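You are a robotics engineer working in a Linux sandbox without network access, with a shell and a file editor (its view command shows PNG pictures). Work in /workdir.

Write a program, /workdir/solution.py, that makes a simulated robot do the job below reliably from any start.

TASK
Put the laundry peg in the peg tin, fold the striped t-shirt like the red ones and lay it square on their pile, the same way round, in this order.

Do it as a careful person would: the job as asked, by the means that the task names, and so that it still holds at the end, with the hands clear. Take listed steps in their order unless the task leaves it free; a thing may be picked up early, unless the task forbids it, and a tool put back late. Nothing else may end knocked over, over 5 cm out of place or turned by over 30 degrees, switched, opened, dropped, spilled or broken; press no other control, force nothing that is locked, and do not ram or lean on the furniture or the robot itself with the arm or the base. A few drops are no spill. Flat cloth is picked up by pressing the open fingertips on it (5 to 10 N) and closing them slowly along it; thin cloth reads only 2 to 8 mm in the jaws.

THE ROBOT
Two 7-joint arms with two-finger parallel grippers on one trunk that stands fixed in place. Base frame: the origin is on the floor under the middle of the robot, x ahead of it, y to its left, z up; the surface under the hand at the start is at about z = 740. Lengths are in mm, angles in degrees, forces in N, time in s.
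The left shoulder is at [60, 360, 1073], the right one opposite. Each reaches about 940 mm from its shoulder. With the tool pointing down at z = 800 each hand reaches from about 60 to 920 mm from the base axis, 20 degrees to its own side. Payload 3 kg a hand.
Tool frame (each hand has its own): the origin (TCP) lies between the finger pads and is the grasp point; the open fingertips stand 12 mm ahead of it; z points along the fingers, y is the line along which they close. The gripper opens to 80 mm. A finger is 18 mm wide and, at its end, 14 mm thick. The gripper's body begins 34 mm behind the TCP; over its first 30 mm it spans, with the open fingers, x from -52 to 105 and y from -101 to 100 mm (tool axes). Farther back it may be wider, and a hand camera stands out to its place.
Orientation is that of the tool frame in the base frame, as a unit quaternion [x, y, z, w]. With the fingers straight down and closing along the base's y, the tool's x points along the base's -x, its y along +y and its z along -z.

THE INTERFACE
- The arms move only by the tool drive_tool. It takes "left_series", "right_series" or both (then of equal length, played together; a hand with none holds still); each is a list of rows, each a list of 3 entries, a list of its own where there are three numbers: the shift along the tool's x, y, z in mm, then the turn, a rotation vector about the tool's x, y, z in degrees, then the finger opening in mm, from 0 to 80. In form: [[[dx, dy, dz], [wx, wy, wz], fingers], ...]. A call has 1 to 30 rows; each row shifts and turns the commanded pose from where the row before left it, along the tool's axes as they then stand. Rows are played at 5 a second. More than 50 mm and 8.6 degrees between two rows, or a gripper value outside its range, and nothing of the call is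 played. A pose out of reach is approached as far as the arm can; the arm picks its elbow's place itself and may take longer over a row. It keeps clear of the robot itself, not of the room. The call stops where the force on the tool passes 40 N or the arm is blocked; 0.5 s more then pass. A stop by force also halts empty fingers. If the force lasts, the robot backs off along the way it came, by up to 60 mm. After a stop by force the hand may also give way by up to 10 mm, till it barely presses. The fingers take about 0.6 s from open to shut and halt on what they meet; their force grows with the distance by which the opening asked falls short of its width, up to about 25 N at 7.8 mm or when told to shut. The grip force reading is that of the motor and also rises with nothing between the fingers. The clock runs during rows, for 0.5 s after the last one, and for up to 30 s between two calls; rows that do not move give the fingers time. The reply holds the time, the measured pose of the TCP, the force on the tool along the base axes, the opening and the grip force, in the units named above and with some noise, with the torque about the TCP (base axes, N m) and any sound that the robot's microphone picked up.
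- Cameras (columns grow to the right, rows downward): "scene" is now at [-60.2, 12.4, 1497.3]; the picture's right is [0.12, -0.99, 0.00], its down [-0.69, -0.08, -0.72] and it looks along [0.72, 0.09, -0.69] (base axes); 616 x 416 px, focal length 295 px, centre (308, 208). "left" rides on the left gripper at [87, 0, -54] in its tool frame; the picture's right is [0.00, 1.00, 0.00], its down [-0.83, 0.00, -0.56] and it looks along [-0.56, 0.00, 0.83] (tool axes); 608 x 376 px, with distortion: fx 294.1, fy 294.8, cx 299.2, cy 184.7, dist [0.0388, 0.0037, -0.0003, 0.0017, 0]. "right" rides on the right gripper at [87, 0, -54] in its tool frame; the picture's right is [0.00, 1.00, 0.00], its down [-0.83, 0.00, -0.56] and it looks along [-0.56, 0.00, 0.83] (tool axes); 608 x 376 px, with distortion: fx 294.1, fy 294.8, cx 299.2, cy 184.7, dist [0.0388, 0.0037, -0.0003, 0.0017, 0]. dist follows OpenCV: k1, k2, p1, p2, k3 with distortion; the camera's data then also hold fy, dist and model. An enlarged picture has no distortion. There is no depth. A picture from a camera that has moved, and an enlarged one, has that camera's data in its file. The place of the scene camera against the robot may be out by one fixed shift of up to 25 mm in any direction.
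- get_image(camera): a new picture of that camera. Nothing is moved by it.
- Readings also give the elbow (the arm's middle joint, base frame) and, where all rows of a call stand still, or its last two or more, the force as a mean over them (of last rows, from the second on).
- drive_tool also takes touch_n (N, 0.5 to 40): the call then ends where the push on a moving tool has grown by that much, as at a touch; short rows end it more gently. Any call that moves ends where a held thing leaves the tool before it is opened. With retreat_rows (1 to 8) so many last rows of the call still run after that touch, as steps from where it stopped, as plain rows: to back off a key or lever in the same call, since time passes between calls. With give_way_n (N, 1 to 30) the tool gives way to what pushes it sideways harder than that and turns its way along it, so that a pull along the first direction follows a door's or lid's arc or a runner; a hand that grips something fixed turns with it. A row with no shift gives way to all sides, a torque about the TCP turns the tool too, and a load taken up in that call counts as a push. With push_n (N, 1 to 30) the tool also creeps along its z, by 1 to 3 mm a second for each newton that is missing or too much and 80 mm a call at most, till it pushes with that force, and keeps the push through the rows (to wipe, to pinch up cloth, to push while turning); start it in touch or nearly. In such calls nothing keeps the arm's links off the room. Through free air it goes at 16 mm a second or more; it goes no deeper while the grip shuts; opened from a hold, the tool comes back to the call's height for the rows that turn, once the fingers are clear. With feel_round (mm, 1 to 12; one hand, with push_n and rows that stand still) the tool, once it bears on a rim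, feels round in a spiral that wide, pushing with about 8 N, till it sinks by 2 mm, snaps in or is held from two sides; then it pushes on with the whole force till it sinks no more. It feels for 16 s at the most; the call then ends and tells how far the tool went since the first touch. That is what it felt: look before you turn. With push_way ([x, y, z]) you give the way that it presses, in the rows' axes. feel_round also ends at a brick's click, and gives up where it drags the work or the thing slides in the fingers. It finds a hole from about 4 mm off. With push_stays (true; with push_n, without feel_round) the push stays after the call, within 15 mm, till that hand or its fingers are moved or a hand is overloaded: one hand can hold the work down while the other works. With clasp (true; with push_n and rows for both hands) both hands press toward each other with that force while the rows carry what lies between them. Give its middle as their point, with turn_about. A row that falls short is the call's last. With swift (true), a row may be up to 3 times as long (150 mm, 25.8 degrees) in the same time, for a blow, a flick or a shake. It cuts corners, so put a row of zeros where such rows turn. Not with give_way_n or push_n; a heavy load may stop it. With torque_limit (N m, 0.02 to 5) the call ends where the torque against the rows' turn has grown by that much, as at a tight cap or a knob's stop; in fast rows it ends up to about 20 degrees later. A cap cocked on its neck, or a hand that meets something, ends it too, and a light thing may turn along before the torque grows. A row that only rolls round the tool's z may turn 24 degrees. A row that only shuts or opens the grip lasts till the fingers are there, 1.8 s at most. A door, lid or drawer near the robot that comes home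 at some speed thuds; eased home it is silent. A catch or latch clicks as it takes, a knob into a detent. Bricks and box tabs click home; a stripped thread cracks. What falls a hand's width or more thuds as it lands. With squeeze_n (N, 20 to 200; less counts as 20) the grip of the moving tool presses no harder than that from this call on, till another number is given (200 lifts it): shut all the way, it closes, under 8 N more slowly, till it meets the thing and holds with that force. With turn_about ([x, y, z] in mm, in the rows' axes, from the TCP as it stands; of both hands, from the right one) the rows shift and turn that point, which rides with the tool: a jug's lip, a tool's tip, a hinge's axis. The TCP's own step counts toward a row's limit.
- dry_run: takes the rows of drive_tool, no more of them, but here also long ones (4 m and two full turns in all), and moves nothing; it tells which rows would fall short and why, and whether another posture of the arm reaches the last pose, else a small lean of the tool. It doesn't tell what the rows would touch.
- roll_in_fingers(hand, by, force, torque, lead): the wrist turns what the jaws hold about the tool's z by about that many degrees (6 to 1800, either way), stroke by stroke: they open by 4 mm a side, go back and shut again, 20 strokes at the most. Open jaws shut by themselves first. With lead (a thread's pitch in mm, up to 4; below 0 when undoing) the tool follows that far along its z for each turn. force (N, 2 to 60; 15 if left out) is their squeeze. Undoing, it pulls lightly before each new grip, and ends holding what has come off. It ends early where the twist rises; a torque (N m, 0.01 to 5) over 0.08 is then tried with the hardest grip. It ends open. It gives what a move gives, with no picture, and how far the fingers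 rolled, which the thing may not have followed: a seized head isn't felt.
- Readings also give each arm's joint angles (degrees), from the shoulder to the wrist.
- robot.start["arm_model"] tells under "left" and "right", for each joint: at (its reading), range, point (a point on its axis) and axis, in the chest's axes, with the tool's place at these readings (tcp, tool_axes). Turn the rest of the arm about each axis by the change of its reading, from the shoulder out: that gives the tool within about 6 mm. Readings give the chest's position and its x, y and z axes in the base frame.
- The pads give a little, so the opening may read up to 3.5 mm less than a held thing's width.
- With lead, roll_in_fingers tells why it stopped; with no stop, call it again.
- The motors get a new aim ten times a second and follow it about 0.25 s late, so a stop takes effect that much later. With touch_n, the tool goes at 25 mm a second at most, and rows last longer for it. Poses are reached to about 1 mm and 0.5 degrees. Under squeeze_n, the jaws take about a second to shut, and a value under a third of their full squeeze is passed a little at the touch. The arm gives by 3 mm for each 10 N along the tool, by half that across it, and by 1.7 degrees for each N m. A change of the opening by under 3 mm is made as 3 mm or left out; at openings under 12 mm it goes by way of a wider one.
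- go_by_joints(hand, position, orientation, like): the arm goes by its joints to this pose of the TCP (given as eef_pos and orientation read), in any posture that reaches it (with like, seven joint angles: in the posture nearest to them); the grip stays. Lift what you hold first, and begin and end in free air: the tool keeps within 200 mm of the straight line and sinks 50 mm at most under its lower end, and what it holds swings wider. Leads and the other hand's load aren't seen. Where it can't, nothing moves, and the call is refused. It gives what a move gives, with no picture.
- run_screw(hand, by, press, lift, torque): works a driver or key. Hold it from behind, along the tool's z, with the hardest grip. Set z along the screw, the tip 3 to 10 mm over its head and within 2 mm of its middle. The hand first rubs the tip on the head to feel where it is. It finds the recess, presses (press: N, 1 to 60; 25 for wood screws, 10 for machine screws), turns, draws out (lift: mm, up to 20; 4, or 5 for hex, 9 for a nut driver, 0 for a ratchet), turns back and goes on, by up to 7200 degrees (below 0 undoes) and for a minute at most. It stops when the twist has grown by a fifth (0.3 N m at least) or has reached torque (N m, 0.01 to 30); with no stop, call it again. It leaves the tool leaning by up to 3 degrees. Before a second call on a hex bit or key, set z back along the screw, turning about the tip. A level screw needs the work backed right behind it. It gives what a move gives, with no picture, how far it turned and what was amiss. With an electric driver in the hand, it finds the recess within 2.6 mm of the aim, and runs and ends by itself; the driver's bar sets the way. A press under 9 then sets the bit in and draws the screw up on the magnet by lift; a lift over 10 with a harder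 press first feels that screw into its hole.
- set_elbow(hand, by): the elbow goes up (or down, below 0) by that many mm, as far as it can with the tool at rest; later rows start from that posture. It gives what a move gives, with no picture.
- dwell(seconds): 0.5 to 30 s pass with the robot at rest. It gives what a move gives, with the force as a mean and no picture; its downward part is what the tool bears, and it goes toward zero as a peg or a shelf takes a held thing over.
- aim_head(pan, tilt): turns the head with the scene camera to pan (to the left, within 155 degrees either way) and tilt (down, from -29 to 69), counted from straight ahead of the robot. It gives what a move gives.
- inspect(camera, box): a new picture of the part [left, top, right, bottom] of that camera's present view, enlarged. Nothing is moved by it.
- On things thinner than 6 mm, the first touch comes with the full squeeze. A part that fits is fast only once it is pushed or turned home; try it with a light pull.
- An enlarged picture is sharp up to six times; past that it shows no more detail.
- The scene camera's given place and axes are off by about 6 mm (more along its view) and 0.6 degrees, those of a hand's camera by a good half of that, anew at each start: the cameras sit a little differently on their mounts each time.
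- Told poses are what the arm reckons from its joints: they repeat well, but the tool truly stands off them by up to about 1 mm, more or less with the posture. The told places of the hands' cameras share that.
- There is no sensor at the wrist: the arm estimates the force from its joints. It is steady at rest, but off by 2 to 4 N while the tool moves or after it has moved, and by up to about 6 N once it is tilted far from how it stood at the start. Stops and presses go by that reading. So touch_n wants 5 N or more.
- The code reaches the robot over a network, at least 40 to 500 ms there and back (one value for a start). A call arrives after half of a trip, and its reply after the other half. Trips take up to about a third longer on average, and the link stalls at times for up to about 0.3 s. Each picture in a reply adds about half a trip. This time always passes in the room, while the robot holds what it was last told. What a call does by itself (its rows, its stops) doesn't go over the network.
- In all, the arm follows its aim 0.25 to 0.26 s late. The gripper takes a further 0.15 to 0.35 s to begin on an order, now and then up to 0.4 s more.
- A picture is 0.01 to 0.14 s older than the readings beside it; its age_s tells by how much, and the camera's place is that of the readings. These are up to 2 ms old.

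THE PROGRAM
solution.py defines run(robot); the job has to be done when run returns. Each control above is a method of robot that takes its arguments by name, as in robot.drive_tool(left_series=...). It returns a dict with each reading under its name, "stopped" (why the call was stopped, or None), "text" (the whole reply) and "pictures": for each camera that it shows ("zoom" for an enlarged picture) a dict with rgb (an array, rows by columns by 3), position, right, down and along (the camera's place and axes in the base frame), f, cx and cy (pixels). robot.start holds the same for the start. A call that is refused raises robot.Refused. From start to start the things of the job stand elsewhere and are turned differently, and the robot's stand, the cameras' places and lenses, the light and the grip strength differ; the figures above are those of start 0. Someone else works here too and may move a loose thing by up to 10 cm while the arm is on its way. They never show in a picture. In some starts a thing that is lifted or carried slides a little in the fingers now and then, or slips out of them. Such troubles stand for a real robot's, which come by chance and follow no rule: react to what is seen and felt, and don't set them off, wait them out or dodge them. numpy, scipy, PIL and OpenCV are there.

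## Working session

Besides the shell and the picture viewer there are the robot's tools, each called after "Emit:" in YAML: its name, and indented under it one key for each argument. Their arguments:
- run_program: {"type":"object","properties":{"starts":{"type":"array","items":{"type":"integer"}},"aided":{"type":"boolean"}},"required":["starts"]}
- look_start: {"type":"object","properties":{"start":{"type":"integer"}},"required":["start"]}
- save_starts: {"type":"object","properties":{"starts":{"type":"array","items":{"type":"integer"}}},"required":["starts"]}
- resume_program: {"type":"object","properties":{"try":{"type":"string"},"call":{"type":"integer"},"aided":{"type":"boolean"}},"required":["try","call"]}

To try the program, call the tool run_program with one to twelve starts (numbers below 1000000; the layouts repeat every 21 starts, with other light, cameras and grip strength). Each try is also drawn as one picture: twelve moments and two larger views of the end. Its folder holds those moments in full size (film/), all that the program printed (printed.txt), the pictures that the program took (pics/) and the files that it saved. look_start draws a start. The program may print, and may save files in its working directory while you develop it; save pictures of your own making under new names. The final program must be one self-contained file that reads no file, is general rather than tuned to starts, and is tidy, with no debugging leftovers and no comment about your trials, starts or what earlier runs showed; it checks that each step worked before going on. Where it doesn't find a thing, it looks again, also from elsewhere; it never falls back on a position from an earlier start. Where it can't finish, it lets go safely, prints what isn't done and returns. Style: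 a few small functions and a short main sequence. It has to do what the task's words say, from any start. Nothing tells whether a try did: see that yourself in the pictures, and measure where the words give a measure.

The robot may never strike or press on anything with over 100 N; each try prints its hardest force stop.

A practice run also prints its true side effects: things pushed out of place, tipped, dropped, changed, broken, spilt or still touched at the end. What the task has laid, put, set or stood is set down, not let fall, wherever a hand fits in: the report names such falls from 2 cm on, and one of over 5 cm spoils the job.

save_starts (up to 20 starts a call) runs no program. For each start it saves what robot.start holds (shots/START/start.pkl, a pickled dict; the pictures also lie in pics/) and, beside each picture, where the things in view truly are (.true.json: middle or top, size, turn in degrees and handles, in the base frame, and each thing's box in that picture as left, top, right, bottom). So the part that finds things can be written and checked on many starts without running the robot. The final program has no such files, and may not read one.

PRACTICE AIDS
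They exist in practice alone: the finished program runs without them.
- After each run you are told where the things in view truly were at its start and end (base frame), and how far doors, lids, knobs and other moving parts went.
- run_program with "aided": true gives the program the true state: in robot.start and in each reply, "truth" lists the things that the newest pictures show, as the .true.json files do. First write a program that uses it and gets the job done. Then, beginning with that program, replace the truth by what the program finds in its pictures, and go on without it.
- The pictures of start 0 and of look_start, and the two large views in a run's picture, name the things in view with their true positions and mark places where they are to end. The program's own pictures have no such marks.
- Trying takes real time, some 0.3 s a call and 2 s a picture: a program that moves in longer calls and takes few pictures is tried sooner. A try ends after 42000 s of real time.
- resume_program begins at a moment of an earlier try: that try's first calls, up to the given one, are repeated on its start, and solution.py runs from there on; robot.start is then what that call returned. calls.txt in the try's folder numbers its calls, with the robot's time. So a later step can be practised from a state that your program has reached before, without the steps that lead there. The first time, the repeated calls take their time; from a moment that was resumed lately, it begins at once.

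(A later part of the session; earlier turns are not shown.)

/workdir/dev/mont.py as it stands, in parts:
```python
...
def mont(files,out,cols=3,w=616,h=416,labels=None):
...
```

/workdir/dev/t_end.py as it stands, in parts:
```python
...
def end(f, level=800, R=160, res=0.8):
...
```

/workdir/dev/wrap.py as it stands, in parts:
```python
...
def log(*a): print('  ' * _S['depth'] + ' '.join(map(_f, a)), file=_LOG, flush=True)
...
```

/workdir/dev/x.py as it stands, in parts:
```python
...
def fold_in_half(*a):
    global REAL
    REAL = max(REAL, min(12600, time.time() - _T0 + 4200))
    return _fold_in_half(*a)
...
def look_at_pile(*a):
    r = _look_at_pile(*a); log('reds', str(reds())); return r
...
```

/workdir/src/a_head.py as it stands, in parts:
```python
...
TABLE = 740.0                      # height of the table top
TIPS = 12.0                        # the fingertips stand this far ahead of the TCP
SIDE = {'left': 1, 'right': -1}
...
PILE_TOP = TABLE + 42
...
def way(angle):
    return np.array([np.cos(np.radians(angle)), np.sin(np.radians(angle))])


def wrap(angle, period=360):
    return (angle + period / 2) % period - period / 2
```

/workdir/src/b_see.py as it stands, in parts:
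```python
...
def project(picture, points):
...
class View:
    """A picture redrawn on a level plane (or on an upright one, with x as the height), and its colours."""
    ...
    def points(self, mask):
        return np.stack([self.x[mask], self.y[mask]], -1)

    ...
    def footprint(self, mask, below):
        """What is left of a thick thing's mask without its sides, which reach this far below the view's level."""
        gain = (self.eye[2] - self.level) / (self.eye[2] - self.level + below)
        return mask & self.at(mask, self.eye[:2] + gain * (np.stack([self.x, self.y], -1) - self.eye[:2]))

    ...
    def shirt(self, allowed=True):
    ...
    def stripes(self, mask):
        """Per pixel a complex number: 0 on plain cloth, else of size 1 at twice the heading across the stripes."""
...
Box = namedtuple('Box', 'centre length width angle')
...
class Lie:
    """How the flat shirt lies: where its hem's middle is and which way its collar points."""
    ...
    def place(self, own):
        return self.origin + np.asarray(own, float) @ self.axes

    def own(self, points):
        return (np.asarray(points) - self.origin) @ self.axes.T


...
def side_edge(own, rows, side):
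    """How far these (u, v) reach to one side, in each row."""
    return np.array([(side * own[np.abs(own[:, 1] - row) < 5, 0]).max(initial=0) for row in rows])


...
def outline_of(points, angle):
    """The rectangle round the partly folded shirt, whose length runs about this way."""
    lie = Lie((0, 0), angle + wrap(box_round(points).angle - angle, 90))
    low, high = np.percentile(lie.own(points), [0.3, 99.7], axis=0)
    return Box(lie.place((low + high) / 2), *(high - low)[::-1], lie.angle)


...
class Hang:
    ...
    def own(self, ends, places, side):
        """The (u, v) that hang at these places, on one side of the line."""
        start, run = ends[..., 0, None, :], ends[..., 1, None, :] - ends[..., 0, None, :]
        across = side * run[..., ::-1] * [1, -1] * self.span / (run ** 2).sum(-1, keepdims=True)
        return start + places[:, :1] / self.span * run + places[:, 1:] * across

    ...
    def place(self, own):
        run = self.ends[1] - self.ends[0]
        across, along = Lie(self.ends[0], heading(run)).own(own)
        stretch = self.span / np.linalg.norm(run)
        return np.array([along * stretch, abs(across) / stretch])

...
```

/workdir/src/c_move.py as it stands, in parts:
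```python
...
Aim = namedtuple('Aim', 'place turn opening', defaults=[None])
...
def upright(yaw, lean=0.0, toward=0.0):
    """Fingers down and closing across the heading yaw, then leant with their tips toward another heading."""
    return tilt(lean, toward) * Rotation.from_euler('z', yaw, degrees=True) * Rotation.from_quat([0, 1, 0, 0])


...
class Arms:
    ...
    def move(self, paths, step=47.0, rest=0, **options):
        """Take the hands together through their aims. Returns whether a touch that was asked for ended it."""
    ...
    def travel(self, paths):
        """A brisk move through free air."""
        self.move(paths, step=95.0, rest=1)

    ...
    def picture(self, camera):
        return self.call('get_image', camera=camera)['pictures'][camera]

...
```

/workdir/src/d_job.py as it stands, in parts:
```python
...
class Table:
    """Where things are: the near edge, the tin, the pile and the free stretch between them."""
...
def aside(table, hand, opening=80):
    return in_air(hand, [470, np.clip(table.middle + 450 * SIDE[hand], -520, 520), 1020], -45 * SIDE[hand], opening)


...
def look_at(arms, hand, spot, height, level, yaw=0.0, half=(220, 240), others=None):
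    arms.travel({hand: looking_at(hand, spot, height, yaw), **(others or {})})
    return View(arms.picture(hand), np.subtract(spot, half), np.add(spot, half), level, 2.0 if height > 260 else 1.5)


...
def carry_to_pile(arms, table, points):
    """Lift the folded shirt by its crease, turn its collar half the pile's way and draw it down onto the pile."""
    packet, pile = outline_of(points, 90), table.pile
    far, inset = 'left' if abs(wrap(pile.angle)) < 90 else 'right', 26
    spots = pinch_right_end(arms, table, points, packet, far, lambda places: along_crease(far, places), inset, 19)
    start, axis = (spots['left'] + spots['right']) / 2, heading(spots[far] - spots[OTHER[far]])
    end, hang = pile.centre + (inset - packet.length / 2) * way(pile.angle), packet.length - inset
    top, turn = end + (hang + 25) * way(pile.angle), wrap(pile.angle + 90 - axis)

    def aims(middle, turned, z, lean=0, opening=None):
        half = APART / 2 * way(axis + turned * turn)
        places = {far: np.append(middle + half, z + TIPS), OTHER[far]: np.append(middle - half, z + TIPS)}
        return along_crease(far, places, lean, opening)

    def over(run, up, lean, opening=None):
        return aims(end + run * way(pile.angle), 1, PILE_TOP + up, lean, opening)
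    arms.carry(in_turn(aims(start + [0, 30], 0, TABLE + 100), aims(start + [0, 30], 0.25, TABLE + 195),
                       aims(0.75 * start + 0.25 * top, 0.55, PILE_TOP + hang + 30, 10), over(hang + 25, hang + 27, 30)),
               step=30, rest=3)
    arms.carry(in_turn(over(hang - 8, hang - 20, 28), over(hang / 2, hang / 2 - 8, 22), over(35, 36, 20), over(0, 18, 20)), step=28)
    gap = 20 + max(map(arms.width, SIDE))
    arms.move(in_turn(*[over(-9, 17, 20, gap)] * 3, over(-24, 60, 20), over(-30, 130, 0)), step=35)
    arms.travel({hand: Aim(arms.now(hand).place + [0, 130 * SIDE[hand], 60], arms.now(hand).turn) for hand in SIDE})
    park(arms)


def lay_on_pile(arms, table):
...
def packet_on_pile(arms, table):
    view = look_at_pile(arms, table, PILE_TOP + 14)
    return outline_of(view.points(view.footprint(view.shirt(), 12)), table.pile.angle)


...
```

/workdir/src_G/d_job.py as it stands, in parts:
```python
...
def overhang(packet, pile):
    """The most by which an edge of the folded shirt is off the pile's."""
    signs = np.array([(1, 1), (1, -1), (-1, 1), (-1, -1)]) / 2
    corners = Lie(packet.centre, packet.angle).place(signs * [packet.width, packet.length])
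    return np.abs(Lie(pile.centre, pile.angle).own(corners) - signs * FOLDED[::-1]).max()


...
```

Emit:
resume_program:
  try: "028_start63"
  call: 116
  aided: true

```text
start 63: the program ran to its end; ended at 265 s after 17 calls; force stops 0; side effects: yd pile was pushed out of place; picture: runs/031_start63/film.png
truly, at the start (base frame, mm): laundry peg middle [622.0, -131.0, 748.0], turned -34.0 degrees; tin top [740.0, 400.0, 744.0], turned 0.0 degrees; striped t-shirt middle [801.0, 102.0, 762.0], its own corners (two of the hem, then the upper outer ends) [[752.0, 74.0, 743.0], [804.0, 108.0, 742.0], [839.0, 43.0, 741.0], [747.0, 212.0, 742.0]], the middle of its top edge [843.0, 141.0, 742.0], 22% lying open; folded red t-shirt middle [763.0, -341.0, 771.0], turned -64.0 degrees; folded red t-shirt middle [760.0, -341.0, 750.0], turned -67.0 degrees; peg tin middle [740.0, 400.0, 757.0], turned 0.0 degrees
truly, at the end (base frame, mm): laundry peg middle [721.0, 404.0, 752.0], turned -1.0 degrees; tin top [740.0, 400.0, 744.0], turned 0.0 degrees; striped t-shirt middle [650.0, -243.0, 796.0], its own corners (two of the hem, then the upper outer ends) [[693.0, -155.0, 785.0], [719.0, -296.0, 787.0], [703.0, -227.0, 803.0], [684.0, -197.0, 803.0]], the middle of its top edge [782.0, -226.0, 777.0], 31% lying open; folded red t-shirt middle [643.0, -241.0, 771.0], turned -79.0 degrees; folded red t-shirt middle [643.0, -232.0, 750.0], turned -82.0 degrees; peg tin middle [740.0, 400.0, 757.0], turned 0.0 degrees
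sim time 264.8
```

```bash
cd /workdir && grep -v truth runs/031_start63/log.txt | cut -c1-250; cat > dev/t_res.py <<'E'
import sys,glob; sys.path.insert(0,'/workdir/dev')
from t_end import *
ims,labs=[],[]
for d in sys.argv[1:]:
    for f in sorted(glob.glob(d+'/*peek*.png'))[-2:-1]: ims.append(f); labs.append(d[5:])
    for f in sorted(glob.glob(d+'/*packet_on_pile.pkl'))[:2]: ims.append(end(f,res=0.6)); labs.append(d[5:]+f.split('/')[-1][:3])
mont(ims,'/workdir/pics/end.png',min(len(ims),4),450,450,labs)
E
python3 dev/t_res.py runs/031_start63 runs/028_start63
```

```text
#2 t233.2 r2818 swift L[611,69,1070] F[1,0,0] w80.1 g0 q[-23,34,63,90,-23,84,43] R[470,-455,1020] F[-2,0,0] w80.1 g0 q[2,-19,-14,146,-6,52,-53] 
  view v01_
> carry_to_pile . . [..]
  < outline_of ([618.0, 76.0],214.00,190.00,90.00)
  > pinch_right_end . . [..] ([618.0, 76.0],214.00,190.00,90.00) left <function carry_to_pile.<locals>.<lambda> at 0x7fefcd43bb00> 26 19
    #4 t236.6 r2826 swift L[381,520,1102] F[1,-1,0] w80.1 g0 q[-54,-39,24,147,16,70,-41] R[380,-520,1101] F[0,-2,-1] w80.1 g0 q[-13,-36,-12,148,-7,68,-20] 
    #5 t239.8 r2832 swift L[690,104,881] F[1,-1,-1] w80.1 g0 q[-13,45,42,95,-35,55,-139] R[541,-154,879] F[-2,-1,0] w80.1 g0 q[20,12,0,142,-42,11,61] 
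    #6 t241.5 r2842 swift L[693,-26,771] F[0,-1,0] w41.1 g0 q[8,65,35,72,-39,55,-132] R[542,-24,772] F[-1,0,0] w41.1 g0 q[38,35,-6,122,-51,9,84] 
    #7 t244.8 r2916 push_n L[693,-5,761] F[0,1,7] w6.2 g31 q[6,64,34,75,-40,53,-132] R[548,-3,763] F[0,-2,5] w5.7 g31 q[39,38,-6,119,-50,10,84] 
  < pinch_right_end {l:[692.0, -5.0],r:[542.0, -3.0]}
  #8 t251.4 r3097 L[761,-145,1006] F[0,-1,0] w5.7 g31 q[33,56,12,51,-40,53,-22] R[788,-292,1006] F[-1,0,-1] w5.2 g31 q[-35,33,43,102,8,27,-114] 
  #10 t254.8 r3194 L[552,-184,812] F[0,-1,1] w5.7 g31 q[39,50,14,87,-44,42,0] R[577,-330,813] F[1,-1,0] w5.2 g31 q[-52,34,49,141,10,4,-125] 
  #12 t257.2 r3230 L[522,-188,923] F[0,0,-1] w25.7 g0 q[28,42,28,84,-21,59,-19] R[548,-336,923] F[0,-3,-1] w25.2 g0 q[-64,11,62,136,14,43,-113] 
  #13 t258.4 r3232 swift L[521,-58,983] F[0,0,0] w25.7 g0 q[12,21,32,108,-13,55,-29] R[548,-467,984] F[-3,-1,0] w25.2 g0 q[-74,6,57,127,15,60,-126] 
  #14 t260.6 r3237 swift L[380,519,1103] F[0,0,0] w79.6 g0 q[-26,-36,0,148,0,68,-26] R[380,-518,1100] F[-1,-2,1] w80.1 g0 q[-82,-53,45,146,36,80,-58] 
  #15 t263.0 r3242 hand position orientation like 
> packet_on_pile . .
  #16 t264.8 r3245 swift L[470,445,1020] F[0,0,0] w79.6 g0 q[-12,-19,0,147,0,52,-57] R[634,-242,1071] F[-1,-1,0] w80.1 g0 q[-12,15,25,99,-4,79,14] 
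    view v02_packet_on_pile
  reds [([643, -241], 11), ([643, -232], 8)]
  < outline_of ([659.1, -241.7],237.02,208.70,4.18)
< packet_on_pile ([659.1, -241.7],237.02,208.70,4.18)
< overhang 28.64
28.64
```

View /workdir/pics/end.png

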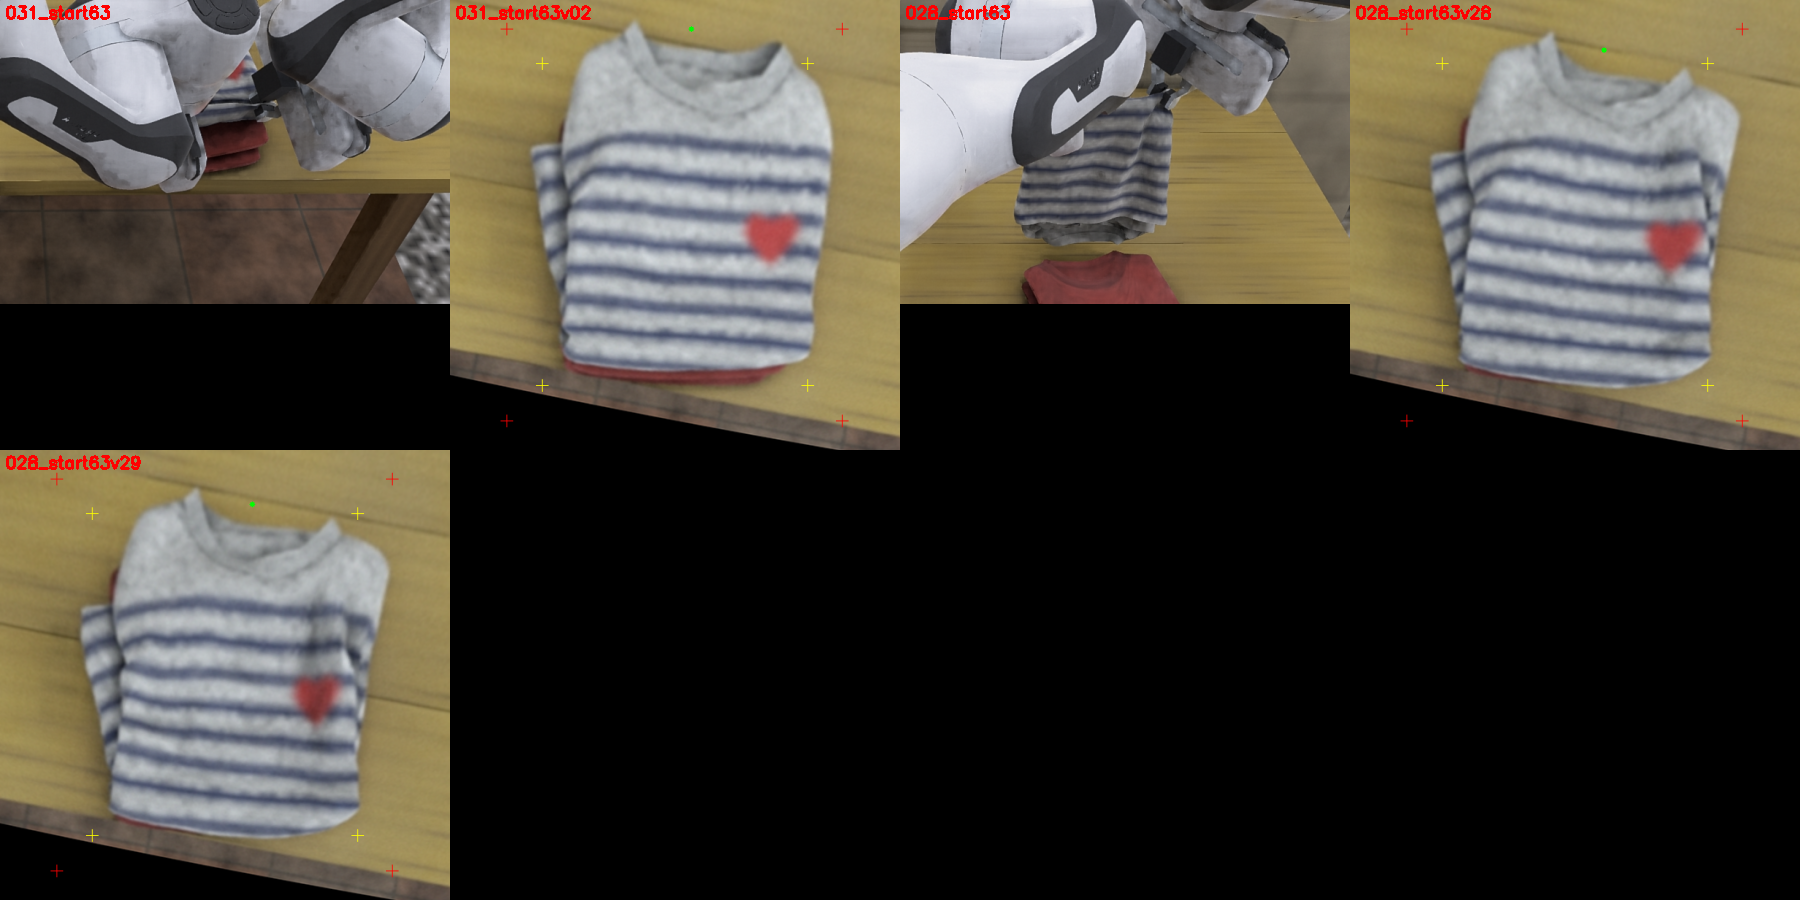

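```bash
cd /workdir && cat > dev/t_one.py <<'E'
import sys,glob; sys.path.insert(0,'/workdir/dev')
from t_end import *
def flat(f, c, ang, level, R=160, res=0.6, Rv=None):
    pic,a,k,truth=pickle.load(open(f,'rb')); Rv=Rv or R
    L=Lie(c,ang); v,u=np.meshgrid(np.arange(Rv,-Rv,-res),np.arange(-R,R,res),indexing='ij')
    P=L.place(np.stack([u,v],-1)); col,row=project(pic,np.dstack([P,np.full(u.shape,level)]))
    im=cv2.remap(pic['rgb'],col.astype(np.float32),row.astype(np.float32),cv2.INTER_CUBIC)[...,::-1].copy()
    px=lambda u,v:(int((u+R)/res),int((Rv-v)/res))
    for s in(-1,1): cv2.line(im,px(s*94.5,-Rv),px(s*94.5,Rv),(0,255,255),1)
    for t in truth or []:
        if t['name'].startswith('striped'):
            cv2.circle(im,px(*L.own(t['neck'][:2])),3,(0,255,0),-1)
            for q in t['own_corners']: cv2.circle(im,px(*L.own(q[:2])),3,(255,0,255),-1)
    return im
if __name__=='__main__':
    ims=[flat('runs/028_start63/v23_fold_in_half.pkl',(618.8,-35),88.8,748,160,0.8,240),flat('runs/031_start63/v01_.pkl',(618,76),90,762),sorted(glob.glob('runs/031_start63/*peek*'))[0]]
    mont(ims,'pics/end.png',3,600,600,['strip','packet','hang'])
E
python3 dev/t_one.py; ls runs/031_start63; grep truth runs/031_start63/log.txt | cut -c1-700
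```

```text
calls.txt
film
film.png
log.txt
pics
printed.txt
solution.py
v01_.pkl
v01_.png
v01z_peek10.png
v01z_peek8.png
v02_packet_on_pile.pkl
v02_packet_on_pile.png
  truth (621.00,64.00,755.00) ((675.00,124.00,761.00),(565.00,147.00,774.00),(631.00,93.00,752.00),(653.00,91.00,753.00)) neck (624.00,184.00,743.00) open 0.28 top 784.00 {c:((702.00,-31.00,758.00),(707.00,155.00,747.00),(529.00,160.00,756.00),(524.00,-34.00,754.00))}
  truth (621.00,64.00,755.00) ((675.00,124.00,761.00),(565.00,147.00,774.00),(631.00,93.00,752.00),(653.00,91.00,753.00)) neck (624.00,184.00,743.00) open 0.28 top 784.00 {c:((702.00,-31.00,758.00),(707.00,155.00,747.00),(529.00,160.00,756.00),(524.00,-34.00,754.00))}
    truth (786.00,-215.00,905.00) ((760.00,-152.00,836.00),(771.00,-278.00,829.00),(789.00,-199.00,854.00),(777.00,-182.00,863.00)) neck (808.00,-210.00,772.00) open 0.09 top 1014.00 {c:((756.00,-294.00,827.00),(816.00,-304.00,946.00),(809.00,-144.00,904.00),(738.00,-125.00,853.00))}
    truth (652.00,-244.00,796.00) ((695.00,-155.00,785.00),(720.00,-296.00,787.00),(702.00,-227.00,803.00),(685.00,-197.00,803.00)) neck (783.00,-226.00,783.00) open 0.29 top 823.00 {c:((582.00,-349.00,807.00),(770.00,-322.00,778.00),(754.00,-153.00,789.00),(553.00,-174.00,803.00))}
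    truth (650.00,-243.00,796.00) ((693.00,-155.00,785.00),(719.00,-296.00,787.00),(703.00,-227.00,803.00),(684.00,-197.00,803.00)) neck (782.00,-226.00,777.00) open 0.31 top 825.00 {c:((570.00,-346.00,806.00),(770.00,-322.00,779.00),(752.00,-151.00,797.00),(538.00,-178.00,802.00))}
```

View /workdir/pics/end.png

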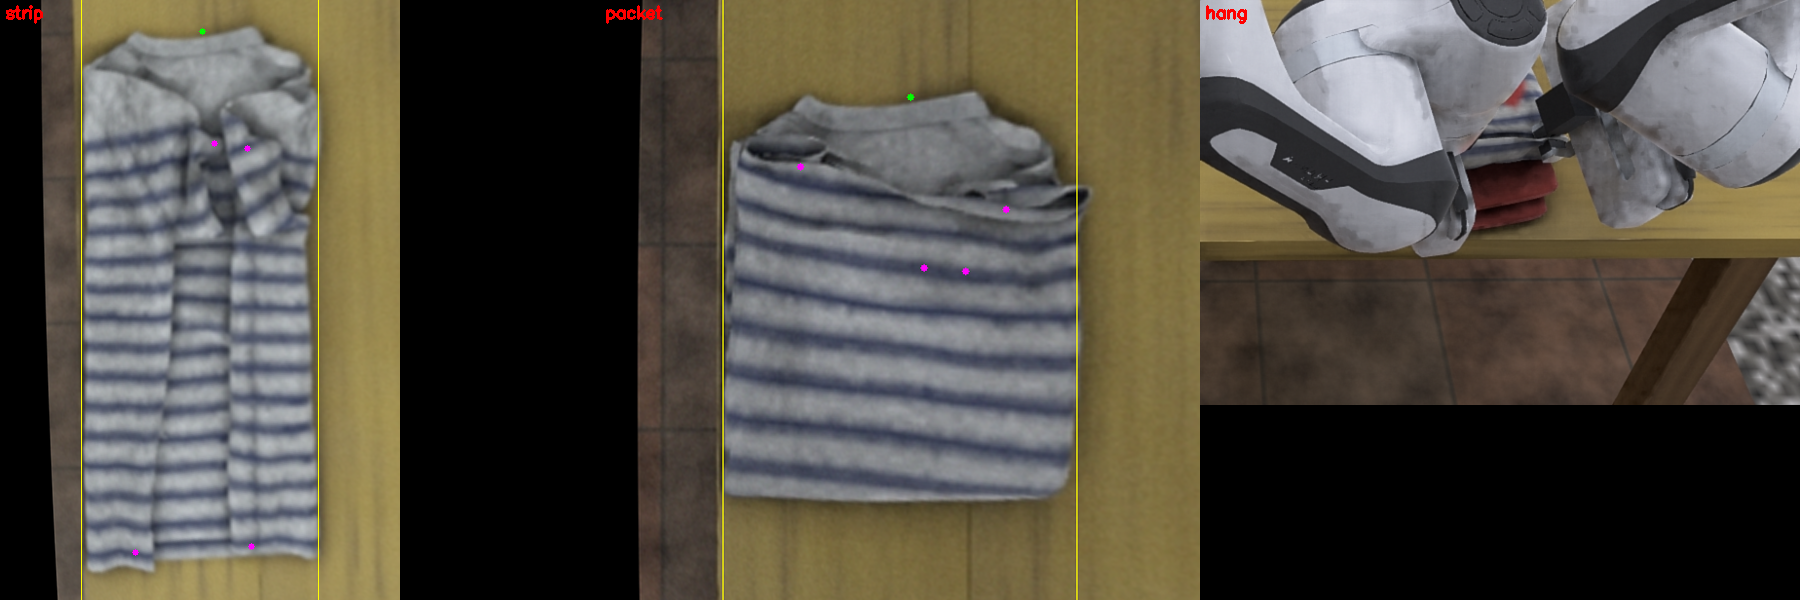

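```bash
cd /workdir && cat > dev/t_ang.py <<'E'
import sys,glob,re; sys.path.insert(0,'/workdir/dev')
from t_one import *
def view(f):
    pic,a,k,truth=pickle.load(open(f,'rb')); return View(pic,*a,**k),truth
def sang(v,m,L,ub,vb):
    own=L.own(np.stack([v.x,v.y],-1)); sel=m&(own[...,0]>ub[0])&(own[...,0]<ub[1])&(own[...,1]>vb[0])&(own[...,1]<vb[1])
    return wrap(np.degrees(np.angle(v.stripes(m)[sel].mean()))/2-L.angle,180)
ims,labs=[],[]
for d in sorted(glob.glob(sys.argv[1])):
    fs=sorted(glob.glob(d+'/*fold_in_half.pkl')); ps=sorted(glob.glob(d+'/*lay_on_pile.pkl')); es=sorted(glob.glob(d+'/*packet_on_pile.pkl'))
    if not(fs and ps and es): continue
    v,t=view(fs[-1]); m=v.shirt(); s=outline_of(v.points(m),90); L=Lie(s.centre,s.angle)
    a=[sang(v,m,L,ub,(-190,-20)) for ub in((-85,-45),(-12,12),(45,85))]
    T=[x for x in t if x['name'].startswith('striped')][0]; hc=L.own(np.array(T['own_corners'])[:2,:2]); hc=hc[np.argsort(hc[:,0])]
    v2,t2=view(ps[-1]); m2=v2.shirt(); p=outline_of(v2.points(m2),90); L2=Lie(p.centre,s.angle)
    b=sang(v2,m2,L2,(-70,70),(-85,30))
    T=[x for x in t2 if x['name'].startswith('striped')][0]; hc2=L.own(np.array(T['own_corners'])[:2,:2]); hc2=hc2[np.argsort(hc2[:,0])]
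    own=L2.own(v2.points(m2)); cr=[own[np.abs(own[:,0]-u)<6,1].min() for u in(-65,65)]
    v3,t3=view(es[0]); m3=v3.shirt(); e=outline_of(v3.points(m3),10); c=sang(v3,m3,Lie(e.centre,10),(-70,70),(-85,30))
    print(d[5:],'strip %.1f stripes near/mid/far'%s.angle,np.round(a,1),'| top %.1f crease %.1f'%(b,np.degrees((cr[1]-cr[0])/130)),'| pile %.1f'%c,'hem',hc.round().tolist(),'->',hc2.round().tolist())
    ims+=[flat(fs[-1],s.centre,s.angle,748,130,1,230),flat(ps[-1],p.centre,s.angle,762,130,0.8,140),end(es[0],R=150)]; labs+=[d[9:],'','']
mont(ims,'pics/end.png',6,320,340,labs)
E
python3 dev/t_ang.py 'runs/028_start*'
```

```text
028_start63 strip 88.8 stripes near/mid/far [-1.8  4.5  0.7] | top -6.0 crease 0.3 | pile -5.7 hem [[-52.0, -202.0], [41.0, -197.0]] -> [[-57.0, 181.0], [53.0, 160.0]]
028_start66 strip 92.2 stripes near/mid/far [-2.4 -1.6  9.5] | top 4.5 crease 7.4 | pile -7.1 hem [[-27.0, -184.0], [74.0, -198.0]] -> [[-33.0, 140.0], [70.0, 161.0]]
028_start69 strip 91.5 stripes near/mid/far [-8.5 -1.  -4.2] | top -0.4 crease 0.3 | pile -1.1 hem [[-47.0, -213.0], [48.0, -206.0]] -> [[-51.0, 189.0], [64.0, 187.0]]
028_start72 strip 91.2 stripes near/mid/far [ 3.2  6.5 -2.5] | top 4.8 crease 7.7 | pile -1.2 hem [[-52.0, -202.0], [45.0, -195.0]] -> [[-53.0, 175.0], [55.0, 183.0]]
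028_start73 strip 89.6 stripes near/mid/far [ 4.2 -4.5 -2. ] | top 1.0 crease 1.3 | pile -9.8 hem [[-19.0, -200.0], [40.0, -207.0]] -> [[-33.0, 184.0], [44.0, 198.0]]
028_start74 strip 90.0 stripes near/mid/far [ 2.6  1.1 -1.2] | top -3.3 crease 0.9 | pile -11.5 hem [[-41.0, -210.0], [64.0, -203.0]] -> [[-45.0, 177.0], [74.0, 175.0]]
028_start77 strip 91.5 stripes near/mid/far [ 3.7 -7.8 -5.2] | top 4.0 crease 1.3 | pile -6.2 hem [[-29.0, -200.0], [35.0, -205.0]] -> [[-34.0, 168.0], [36.0, 186.0]]
028_start79 strip 90.9 stripes near/mid/far [  9.4 -59.5 -29.9] | top -7.5 crease -6.2 | pile 1.9 hem [[-53.0, 220.0], [44.0, 208.0]] -> [[-44.0, 231.0], [46.0, 208.0]]
028_start82 strip 87.8 stripes near/mid/far [11. -2. -1.] | top 0.4 crease 0.4 | pile -3.8 hem [[-15.0, -195.0], [39.0, -214.0]] -> [[-17.0, 192.0], [43.0, 208.0]]
028_start83 strip 90.0 stripes near/mid/far [ 3.7 13.4  3.2] | top -2.4 crease 0.0 | pile -8.0 hem [[-28.0, -195.0], [53.0, -202.0]] -> [[-34.0, 159.0], [59.0, 172.0]]
```

View /workdir/pics/end.png

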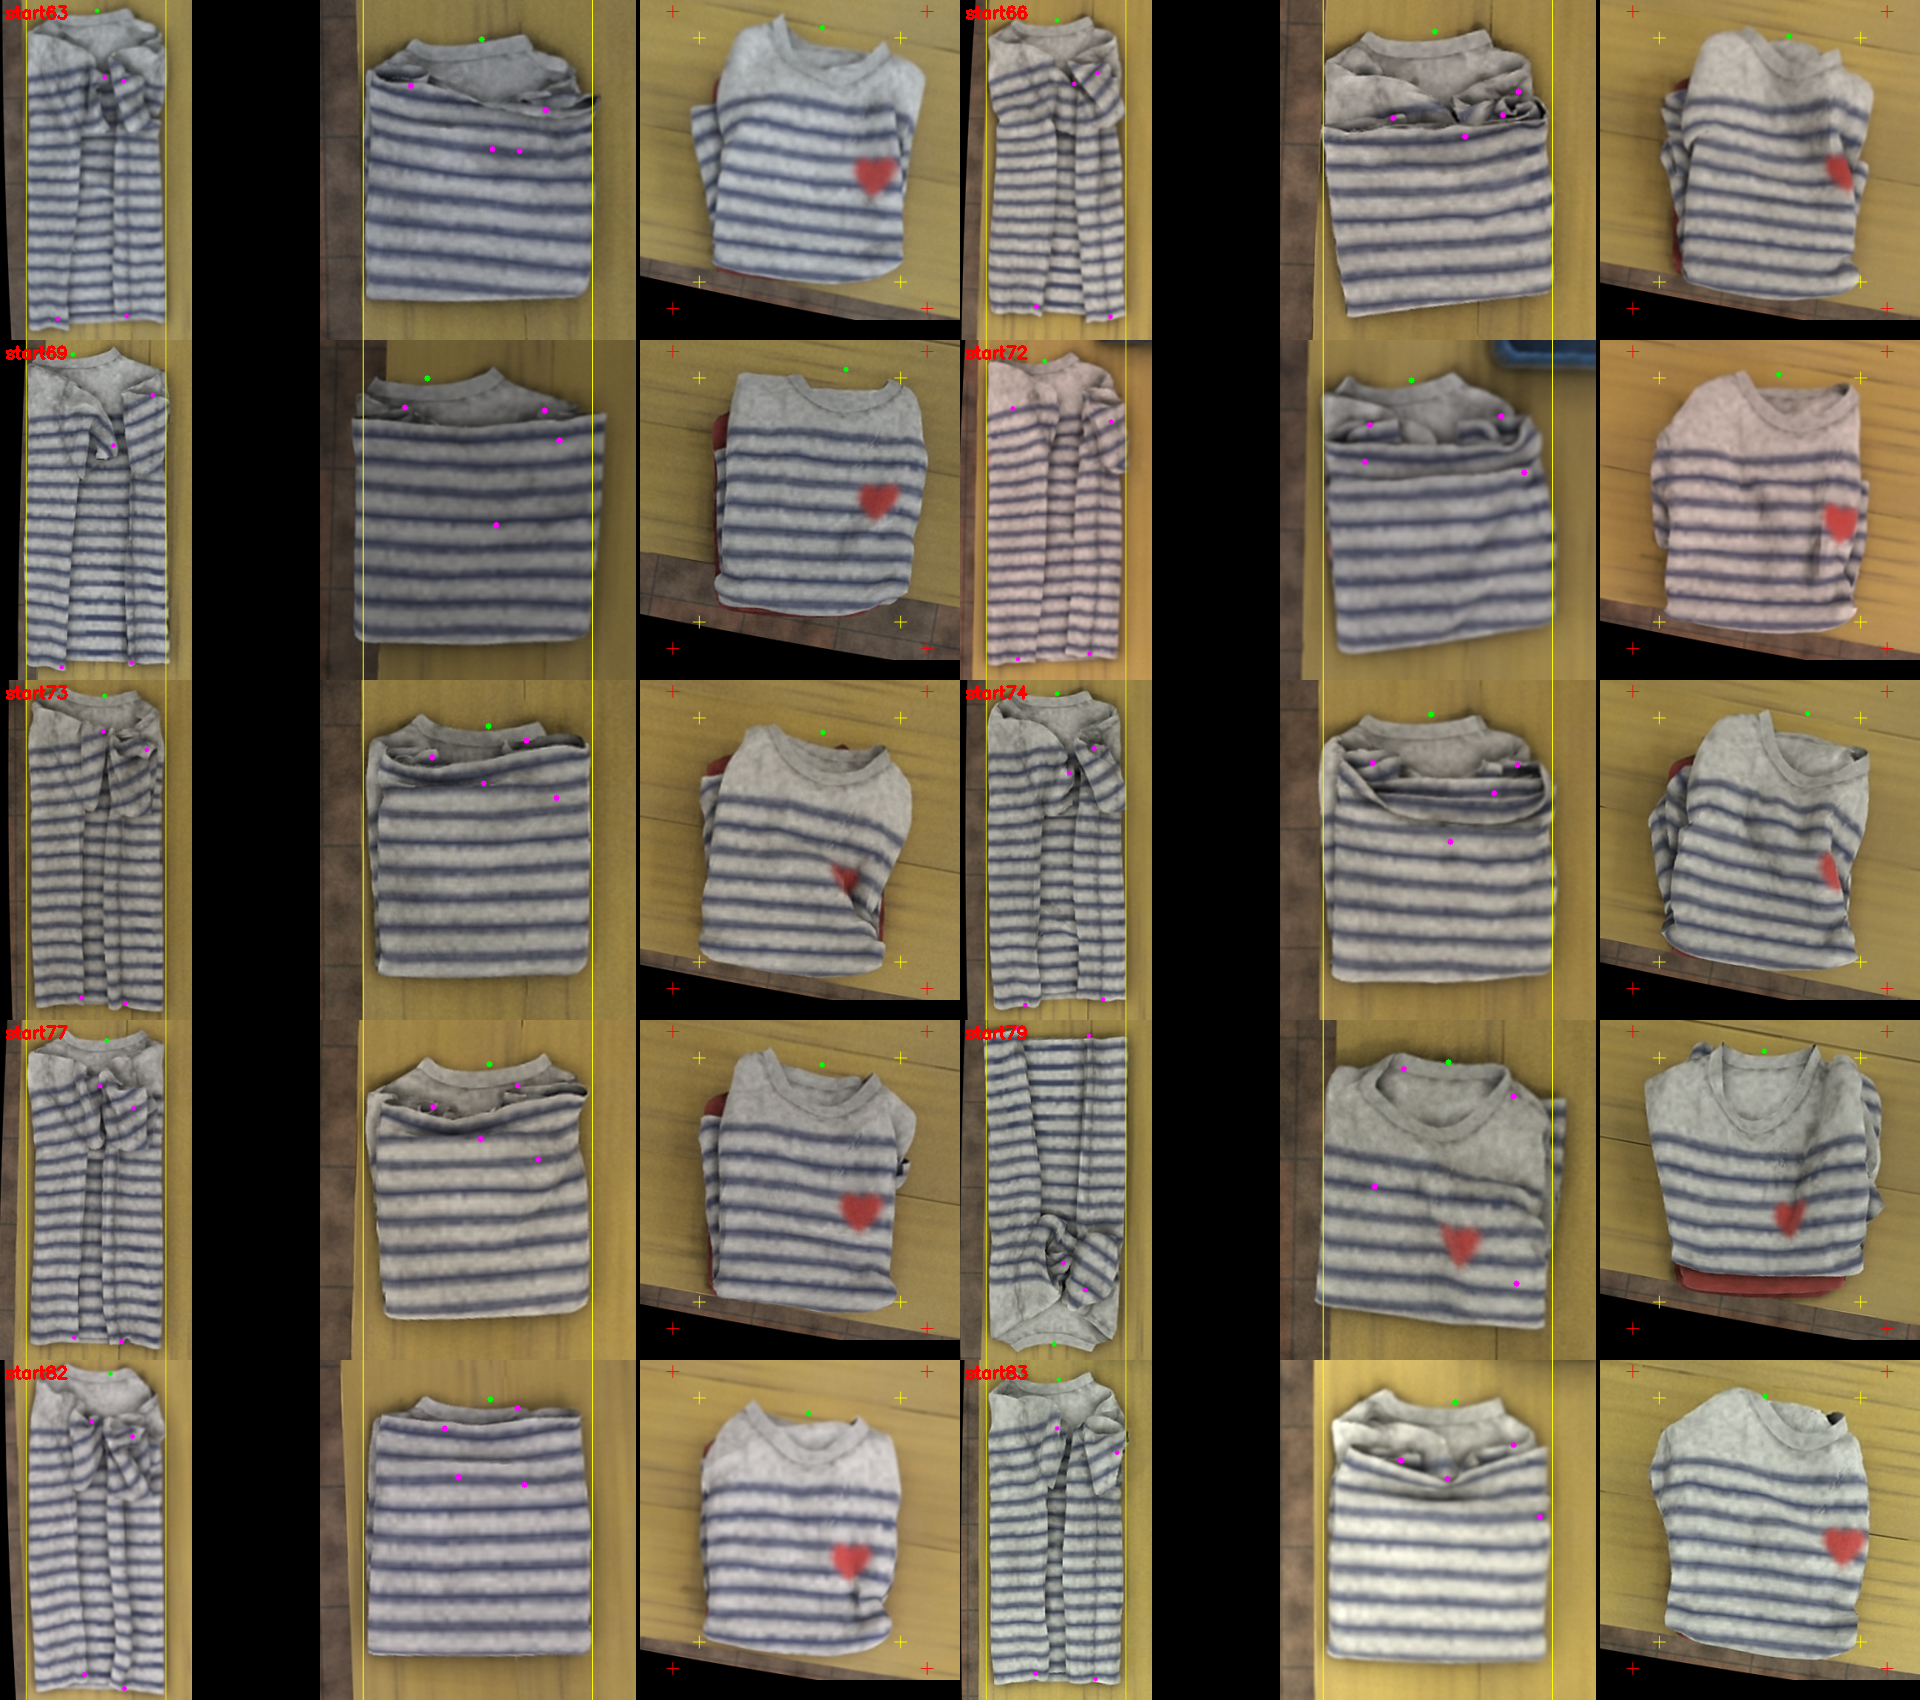

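```bash
cd /workdir && python3 - <<'E'
p='src/d_job.py'; s=open(p).read()
s=s.replace("end, hang = pile.centre + (inset - packet.length / 2) * way(pile.angle), packet.length - inset","end, hang = pile.centre + (inset - 13 - packet.length / 2) * way(pile.angle), packet.length - inset")
s=s.replace("top, turn = end + (hang + 25) * way(pile.angle)","top, turn = end + (hang + 35) * way(pile.angle)").replace("over(hang + 25, hang + 27, 30)","over(hang + 35, hang + 27, 30)")
open(p,'w').write(s)
E
cat > dev/x3.py <<'E'

def edges(arms, table):
    view = look_at_pile(arms, table, PILE_TOP + 14)
    points = view.points(view.footprint(view.shirt(), 12))
    lie, rows = Lie(table.pile.centre, table.pile.angle), np.arange(-100, 105, 10)
    out = {side: side_edge(lie.own(points), rows, side) for side in (1, -1)}
    log('EDGES', str({k: v.round().astype(int).tolist() for k, v in out.items()}), overhang(outline_of(points, table.pile.angle), table.pile))
    return lie, rows, out
def packet_on_pile(arms, table): return edges(arms, table)
def tuck(arms, lie, side, row, start, goal, z=3, opening=30):
    def aim(u, up=0):
        return Aim(np.append(lie.place([side * (u + 9), row]), PILE_TOP + TIPS + z + up), upright(lie.angle + 90), opening)
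    arms.travel({'right': [aim(start + 18, 120), aim(start + 18, 20)]})
    arms.move({'right': [aim(start + 18), aim(goal), aim(goal), aim(start + 15)]}, step=14)
    arms.travel({'right': aim(start + 15, 120)})
def dev_run(robot):
    arms = Arms.__new__(Arms)
    arms.robot, arms.readings, arms.opening, arms.newest = robot, dict(robot.start), {h: 80.0 for h in SIDE}, 'left'
    arms.camera = arms.picture('scene')
    table = Table.__new__(Table)
    table.tin, table.edge, table.middle = Box(np.array([740., 400]), 125, 85, 0), 520., -4.
    table.pile = Box(np.array([644.5, -242.5]), 229, 189, 10.08); table.home = Box(np.array([763., -341]), 229, 189, 26)
    view = look_at(arms, 'left', (621, 69), 400, TABLE + 22, others={'right': aside(table, 'right')})
    carry_to_pile(arms, table, view.points(view.shirt()))
    lie, rows, out = packet_on_pile(arms, table)
    for side in (1, -1):
        edge = out[side]
        row = np.average(rows, weights=np.maximum(edge - edge.max() + 8, 0))
        tuck(arms, lie, side, row, edge.max(), 80)
        lie, rows, out = packet_on_pile(arms, table)
E
cat dev/x.py dev/x3.py > /tmp/x13.py; dev/build.sh /tmp/x13.py; sed -i 's/\[:2\]: ims.append(end/[:4]: ims.append(end/; s/\[-2:-1\]: ims.append(f)/[:0]: ims.append(f)/' dev/t_res.py
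```

```text
(no output)
```

Emit:
resume_program:
  try: "028_start63"
  call: 116
  aided: true

```text
start 63: the program ran to its end; ended at 264 s after 17 calls; force stops 0; side effects: yd pile was pushed out of place; picture: runs/032_start63/film.png
truly, at the start (base frame, mm): laundry peg middle [622.0, -131.0, 748.0], turned -34.0 degrees; tin top [740.0, 400.0, 744.0], turned 0.0 degrees; striped t-shirt middle [801.0, 102.0, 762.0], its own corners (two of the hem, then the upper outer ends) [[752.0, 74.0, 743.0], [804.0, 108.0, 742.0], [839.0, 43.0, 741.0], [747.0, 212.0, 742.0]], the middle of its top edge [843.0, 141.0, 742.0], 22% lying open; folded red t-shirt middle [763.0, -341.0, 771.0], turned -64.0 degrees; folded red t-shirt middle [760.0, -341.0, 750.0], turned -67.0 degrees; peg tin middle [740.0, 400.0, 757.0], turned 0.0 degrees
truly, at the end (base frame, mm): laundry peg middle [721.0, 404.0, 752.0], turned -1.0 degrees; tin top [740.0, 400.0, 744.0], turned 0.0 degrees; striped t-shirt middle [638.0, -245.0, 797.0], its own corners (two of the hem, then the upper outer ends) [[680.0, -167.0, 784.0], [698.0, -300.0, 794.0], [683.0, -226.0, 804.0], [670.0, -200.0, 806.0]], the middle of its top edge [765.0, -229.0, 781.0], 30% lying open; folded red t-shirt middle [643.0, -241.0, 771.0], turned -79.0 degrees; folded red t-shirt middle [643.0, -232.0, 750.0], turned -82.0 degrees; peg tin middle [740.0, 400.0, 757.0], turned 0.0 degrees
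(tuple, list)): return '(' + ','.join(map(_f, x)) + ')'
                                                  ~~~~~~~~^^^^^^^^^^^^
  File "solution.py", line 1317, in _f
    if isinstance(x, dict): return '{' + ','.join(f'{k[0]}:{_f(v)}' for k, v in x.items()) + '}'
                                         ~~~~~~~~^^^^^^^^^^^^^^^^^^^^^^^^^^^^^^^^^^^^^^^^^
  File "solution.py", line 1317, in <genexpr>
    if isinstance(x, dict): return '{' + ','.join(f'{k[0]}:{_f(v)}' for k, v in x.items()) + '}'
                                                     ~^^^
TypeError: 'int' object is not subscriptable

sim time 263.9
```

```bash
cd /workdir && grep -v "view\|reds" runs/032_start63/log.txt | cut -c1-330 | tail -32; python3 dev/t_res.py runs/032_start63
```

```text
  #14 t259.7 r422 swift L[378,520,1100] F[-1,0,0] w80.1 g0 q[-26,-36,0,148,0,67,-26] R[380,-520,1100] F[0,-1,-1] w80.1 g0 q[-84,-54,46,146,36,81,-60] 
  #15 t262.1 r430 hand position orientation like 
> packet_on_pile . .
  #16 t263.9 r437 swift L[470,445,1020] F[0,1,1] w80.1 g0 q[-12,-18,0,147,0,52,-57] R[634,-242,1069] F[-2,-1,0] w80.1 g0 q[-12,15,25,99,-4,79,14] 
    truth (638.00,-245.00,797.00) ((680.00,-167.00,784.00),(698.00,-300.00,794.00),(683.00,-226.00,804.00),(670.00,-200.00,806.00)) neck (765.00,-229.00,781.00) open 0.30 top 828.00 {c:((557.00,-348.00,806.00),(759.00,-324.00,787.00),(740.00,-154.00,799.00),(527.00,-180.00,799.00))}
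  < outline_of ([647.9, -247.2],236.77,202.31,6.34)
  < overhang 19.42
  EDGES {1: [97, 98, 99, 98, 98, 99, 101, 103, 105, 106, 108, 110, 110, 110, 111, 111, 111, 110, 107, 105, 100], -1: [82, 82, 83, 83, 85, 88, 90, 90, 92, 93, 95, 96, 98, 101, 99, 85, 84, 82, 80, 78, 74]} 19.42
Traceback (most recent call last):
  File "solution.py", line 1368, in run
    try: (globals().get('dev_run') or _run)(robot)
         ~~~~~~~~~~~~~~~~~~~~~~~~~~~~~~~~~~^^^^^^^
  File "solution.py", line 1296, in dev_run
    lie, rows, out = packet_on_pile(arms, table)
                     ~~~~~~~~~~~~~~^^^^^^^^^^^^^
  File "solution.py", line 1359, in g
    if r is not None: log('<', name, r)
                      ~~~^^^^^^^^^^^^^^
  File "solution.py", line 1319, in log
    def log(*a): print('  ' * _S['depth'] + ' '.join(map(_f, a)), file=_LOG, flush=True)
                                            ~~~~~~~~^^^^^^^^^^^^
  File "solution.py", line 1316, in _f
    if isinstance(x, (tuple, list)): return '(' + ','.join(map(_f, x)) + ')'
                                                  ~~~~~~~~^^^^^^^^^^^^
  File "solution.py", line 1317, in _f
    if isinstance(x, dict): return '{' + ','.join(f'{k[0]}:{_f(v)}' for k, v in x.items()) + '}'
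                                         ~~~~~~~~^^^^^^^^^^^^^^^^^^^^^^^^^^^^^^^^^^^^^^^^^
  File "solution.py", line 1317, in <genexpr>
    if isinstance(x, dict): return '{' + ','.join(f'{k[0]}:{_f(v)}' for k, v in x.items()) + '}'
                                                     ~^^^
TypeError: 'int' object is not subscriptable
```

View /workdir/pics/end.png

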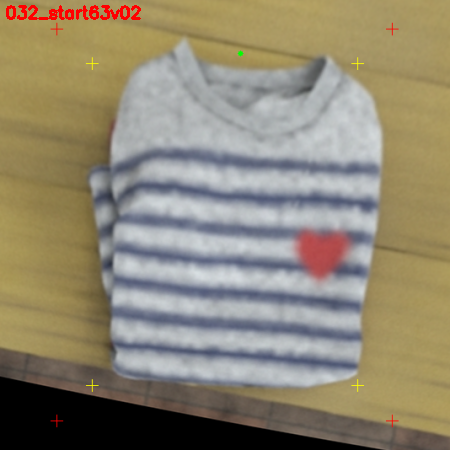

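```bash
cd /workdir && sed -i "s/f'{k\[0\]}:{_f(v)}'/f'{str(k)[0]}:{_f(v)}'/" dev/wrap.py && python3 - <<'E'
p='src/d_job.py'; s=open(p).read()
s=s.replace("top, turn = end + (hang + 35) * way(pile.angle)","top, turn = end + (hang + 50) * way(pile.angle)").replace("over(hang + 35, hang + 27, 30)","over(hang + 50, hang + 27, 30)")
s=s.replace("over(hang - 8, hang - 20, 28), over(hang / 2, hang / 2 - 8, 22), over(35, 36, 20), over(0, 18, 20))","over(hang + 18, hang - 20, 30), over(hang / 2 + 30, hang / 2 - 8, 24), over(60, 36, 20), over(0, 18, 20))")
open(p,'w').write(s)
E
dev/build.sh /tmp/x13.py
```

```text
(no output)
```

Emit:
resume_program:
  try: "028_start63"
  call: 116
  aided: true

```text
start 63: the program ran to its end; ended at 282 s after 27 calls; force stops 0; side effects: yd pile was pushed out of place; picture: runs/033_start63/film.png
truly, at the start (base frame, mm): laundry peg middle [622.0, -131.0, 748.0], turned -34.0 degrees; tin top [740.0, 400.0, 744.0], turned 0.0 degrees; striped t-shirt middle [801.0, 102.0, 762.0], its own corners (two of the hem, then the upper outer ends) [[752.0, 74.0, 743.0], [804.0, 108.0, 742.0], [839.0, 43.0, 741.0], [747.0, 212.0, 742.0]], the middle of its top edge [843.0, 141.0, 742.0], 22% lying open; folded red t-shirt middle [763.0, -341.0, 771.0], turned -64.0 degrees; folded red t-shirt middle [760.0, -341.0, 750.0], turned -67.0 degrees; peg tin middle [740.0, 400.0, 757.0], turned 0.0 degrees
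truly, at the end (base frame, mm): laundry peg middle [721.0, 404.0, 752.0], turned -1.0 degrees; tin top [740.0, 400.0, 744.0], turned 0.0 degrees; striped t-shirt middle [640.0, -243.0, 797.0], its own corners (two of the hem, then the upper outer ends) [[681.0, -168.0, 786.0], [700.0, -293.0, 792.0], [691.0, -223.0, 800.0], [678.0, -193.0, 799.0]], the middle of its top edge [766.0, -226.0, 775.0], 29% lying open; folded red t-shirt middle [643.0, -241.0, 771.0], turned -79.0 degrees; folded red t-shirt middle [643.0, -232.0, 750.0], turned -82.0 degrees; peg tin middle [740.0, 400.0, 757.0], turned 0.0 degrees
sim time 281.3
```

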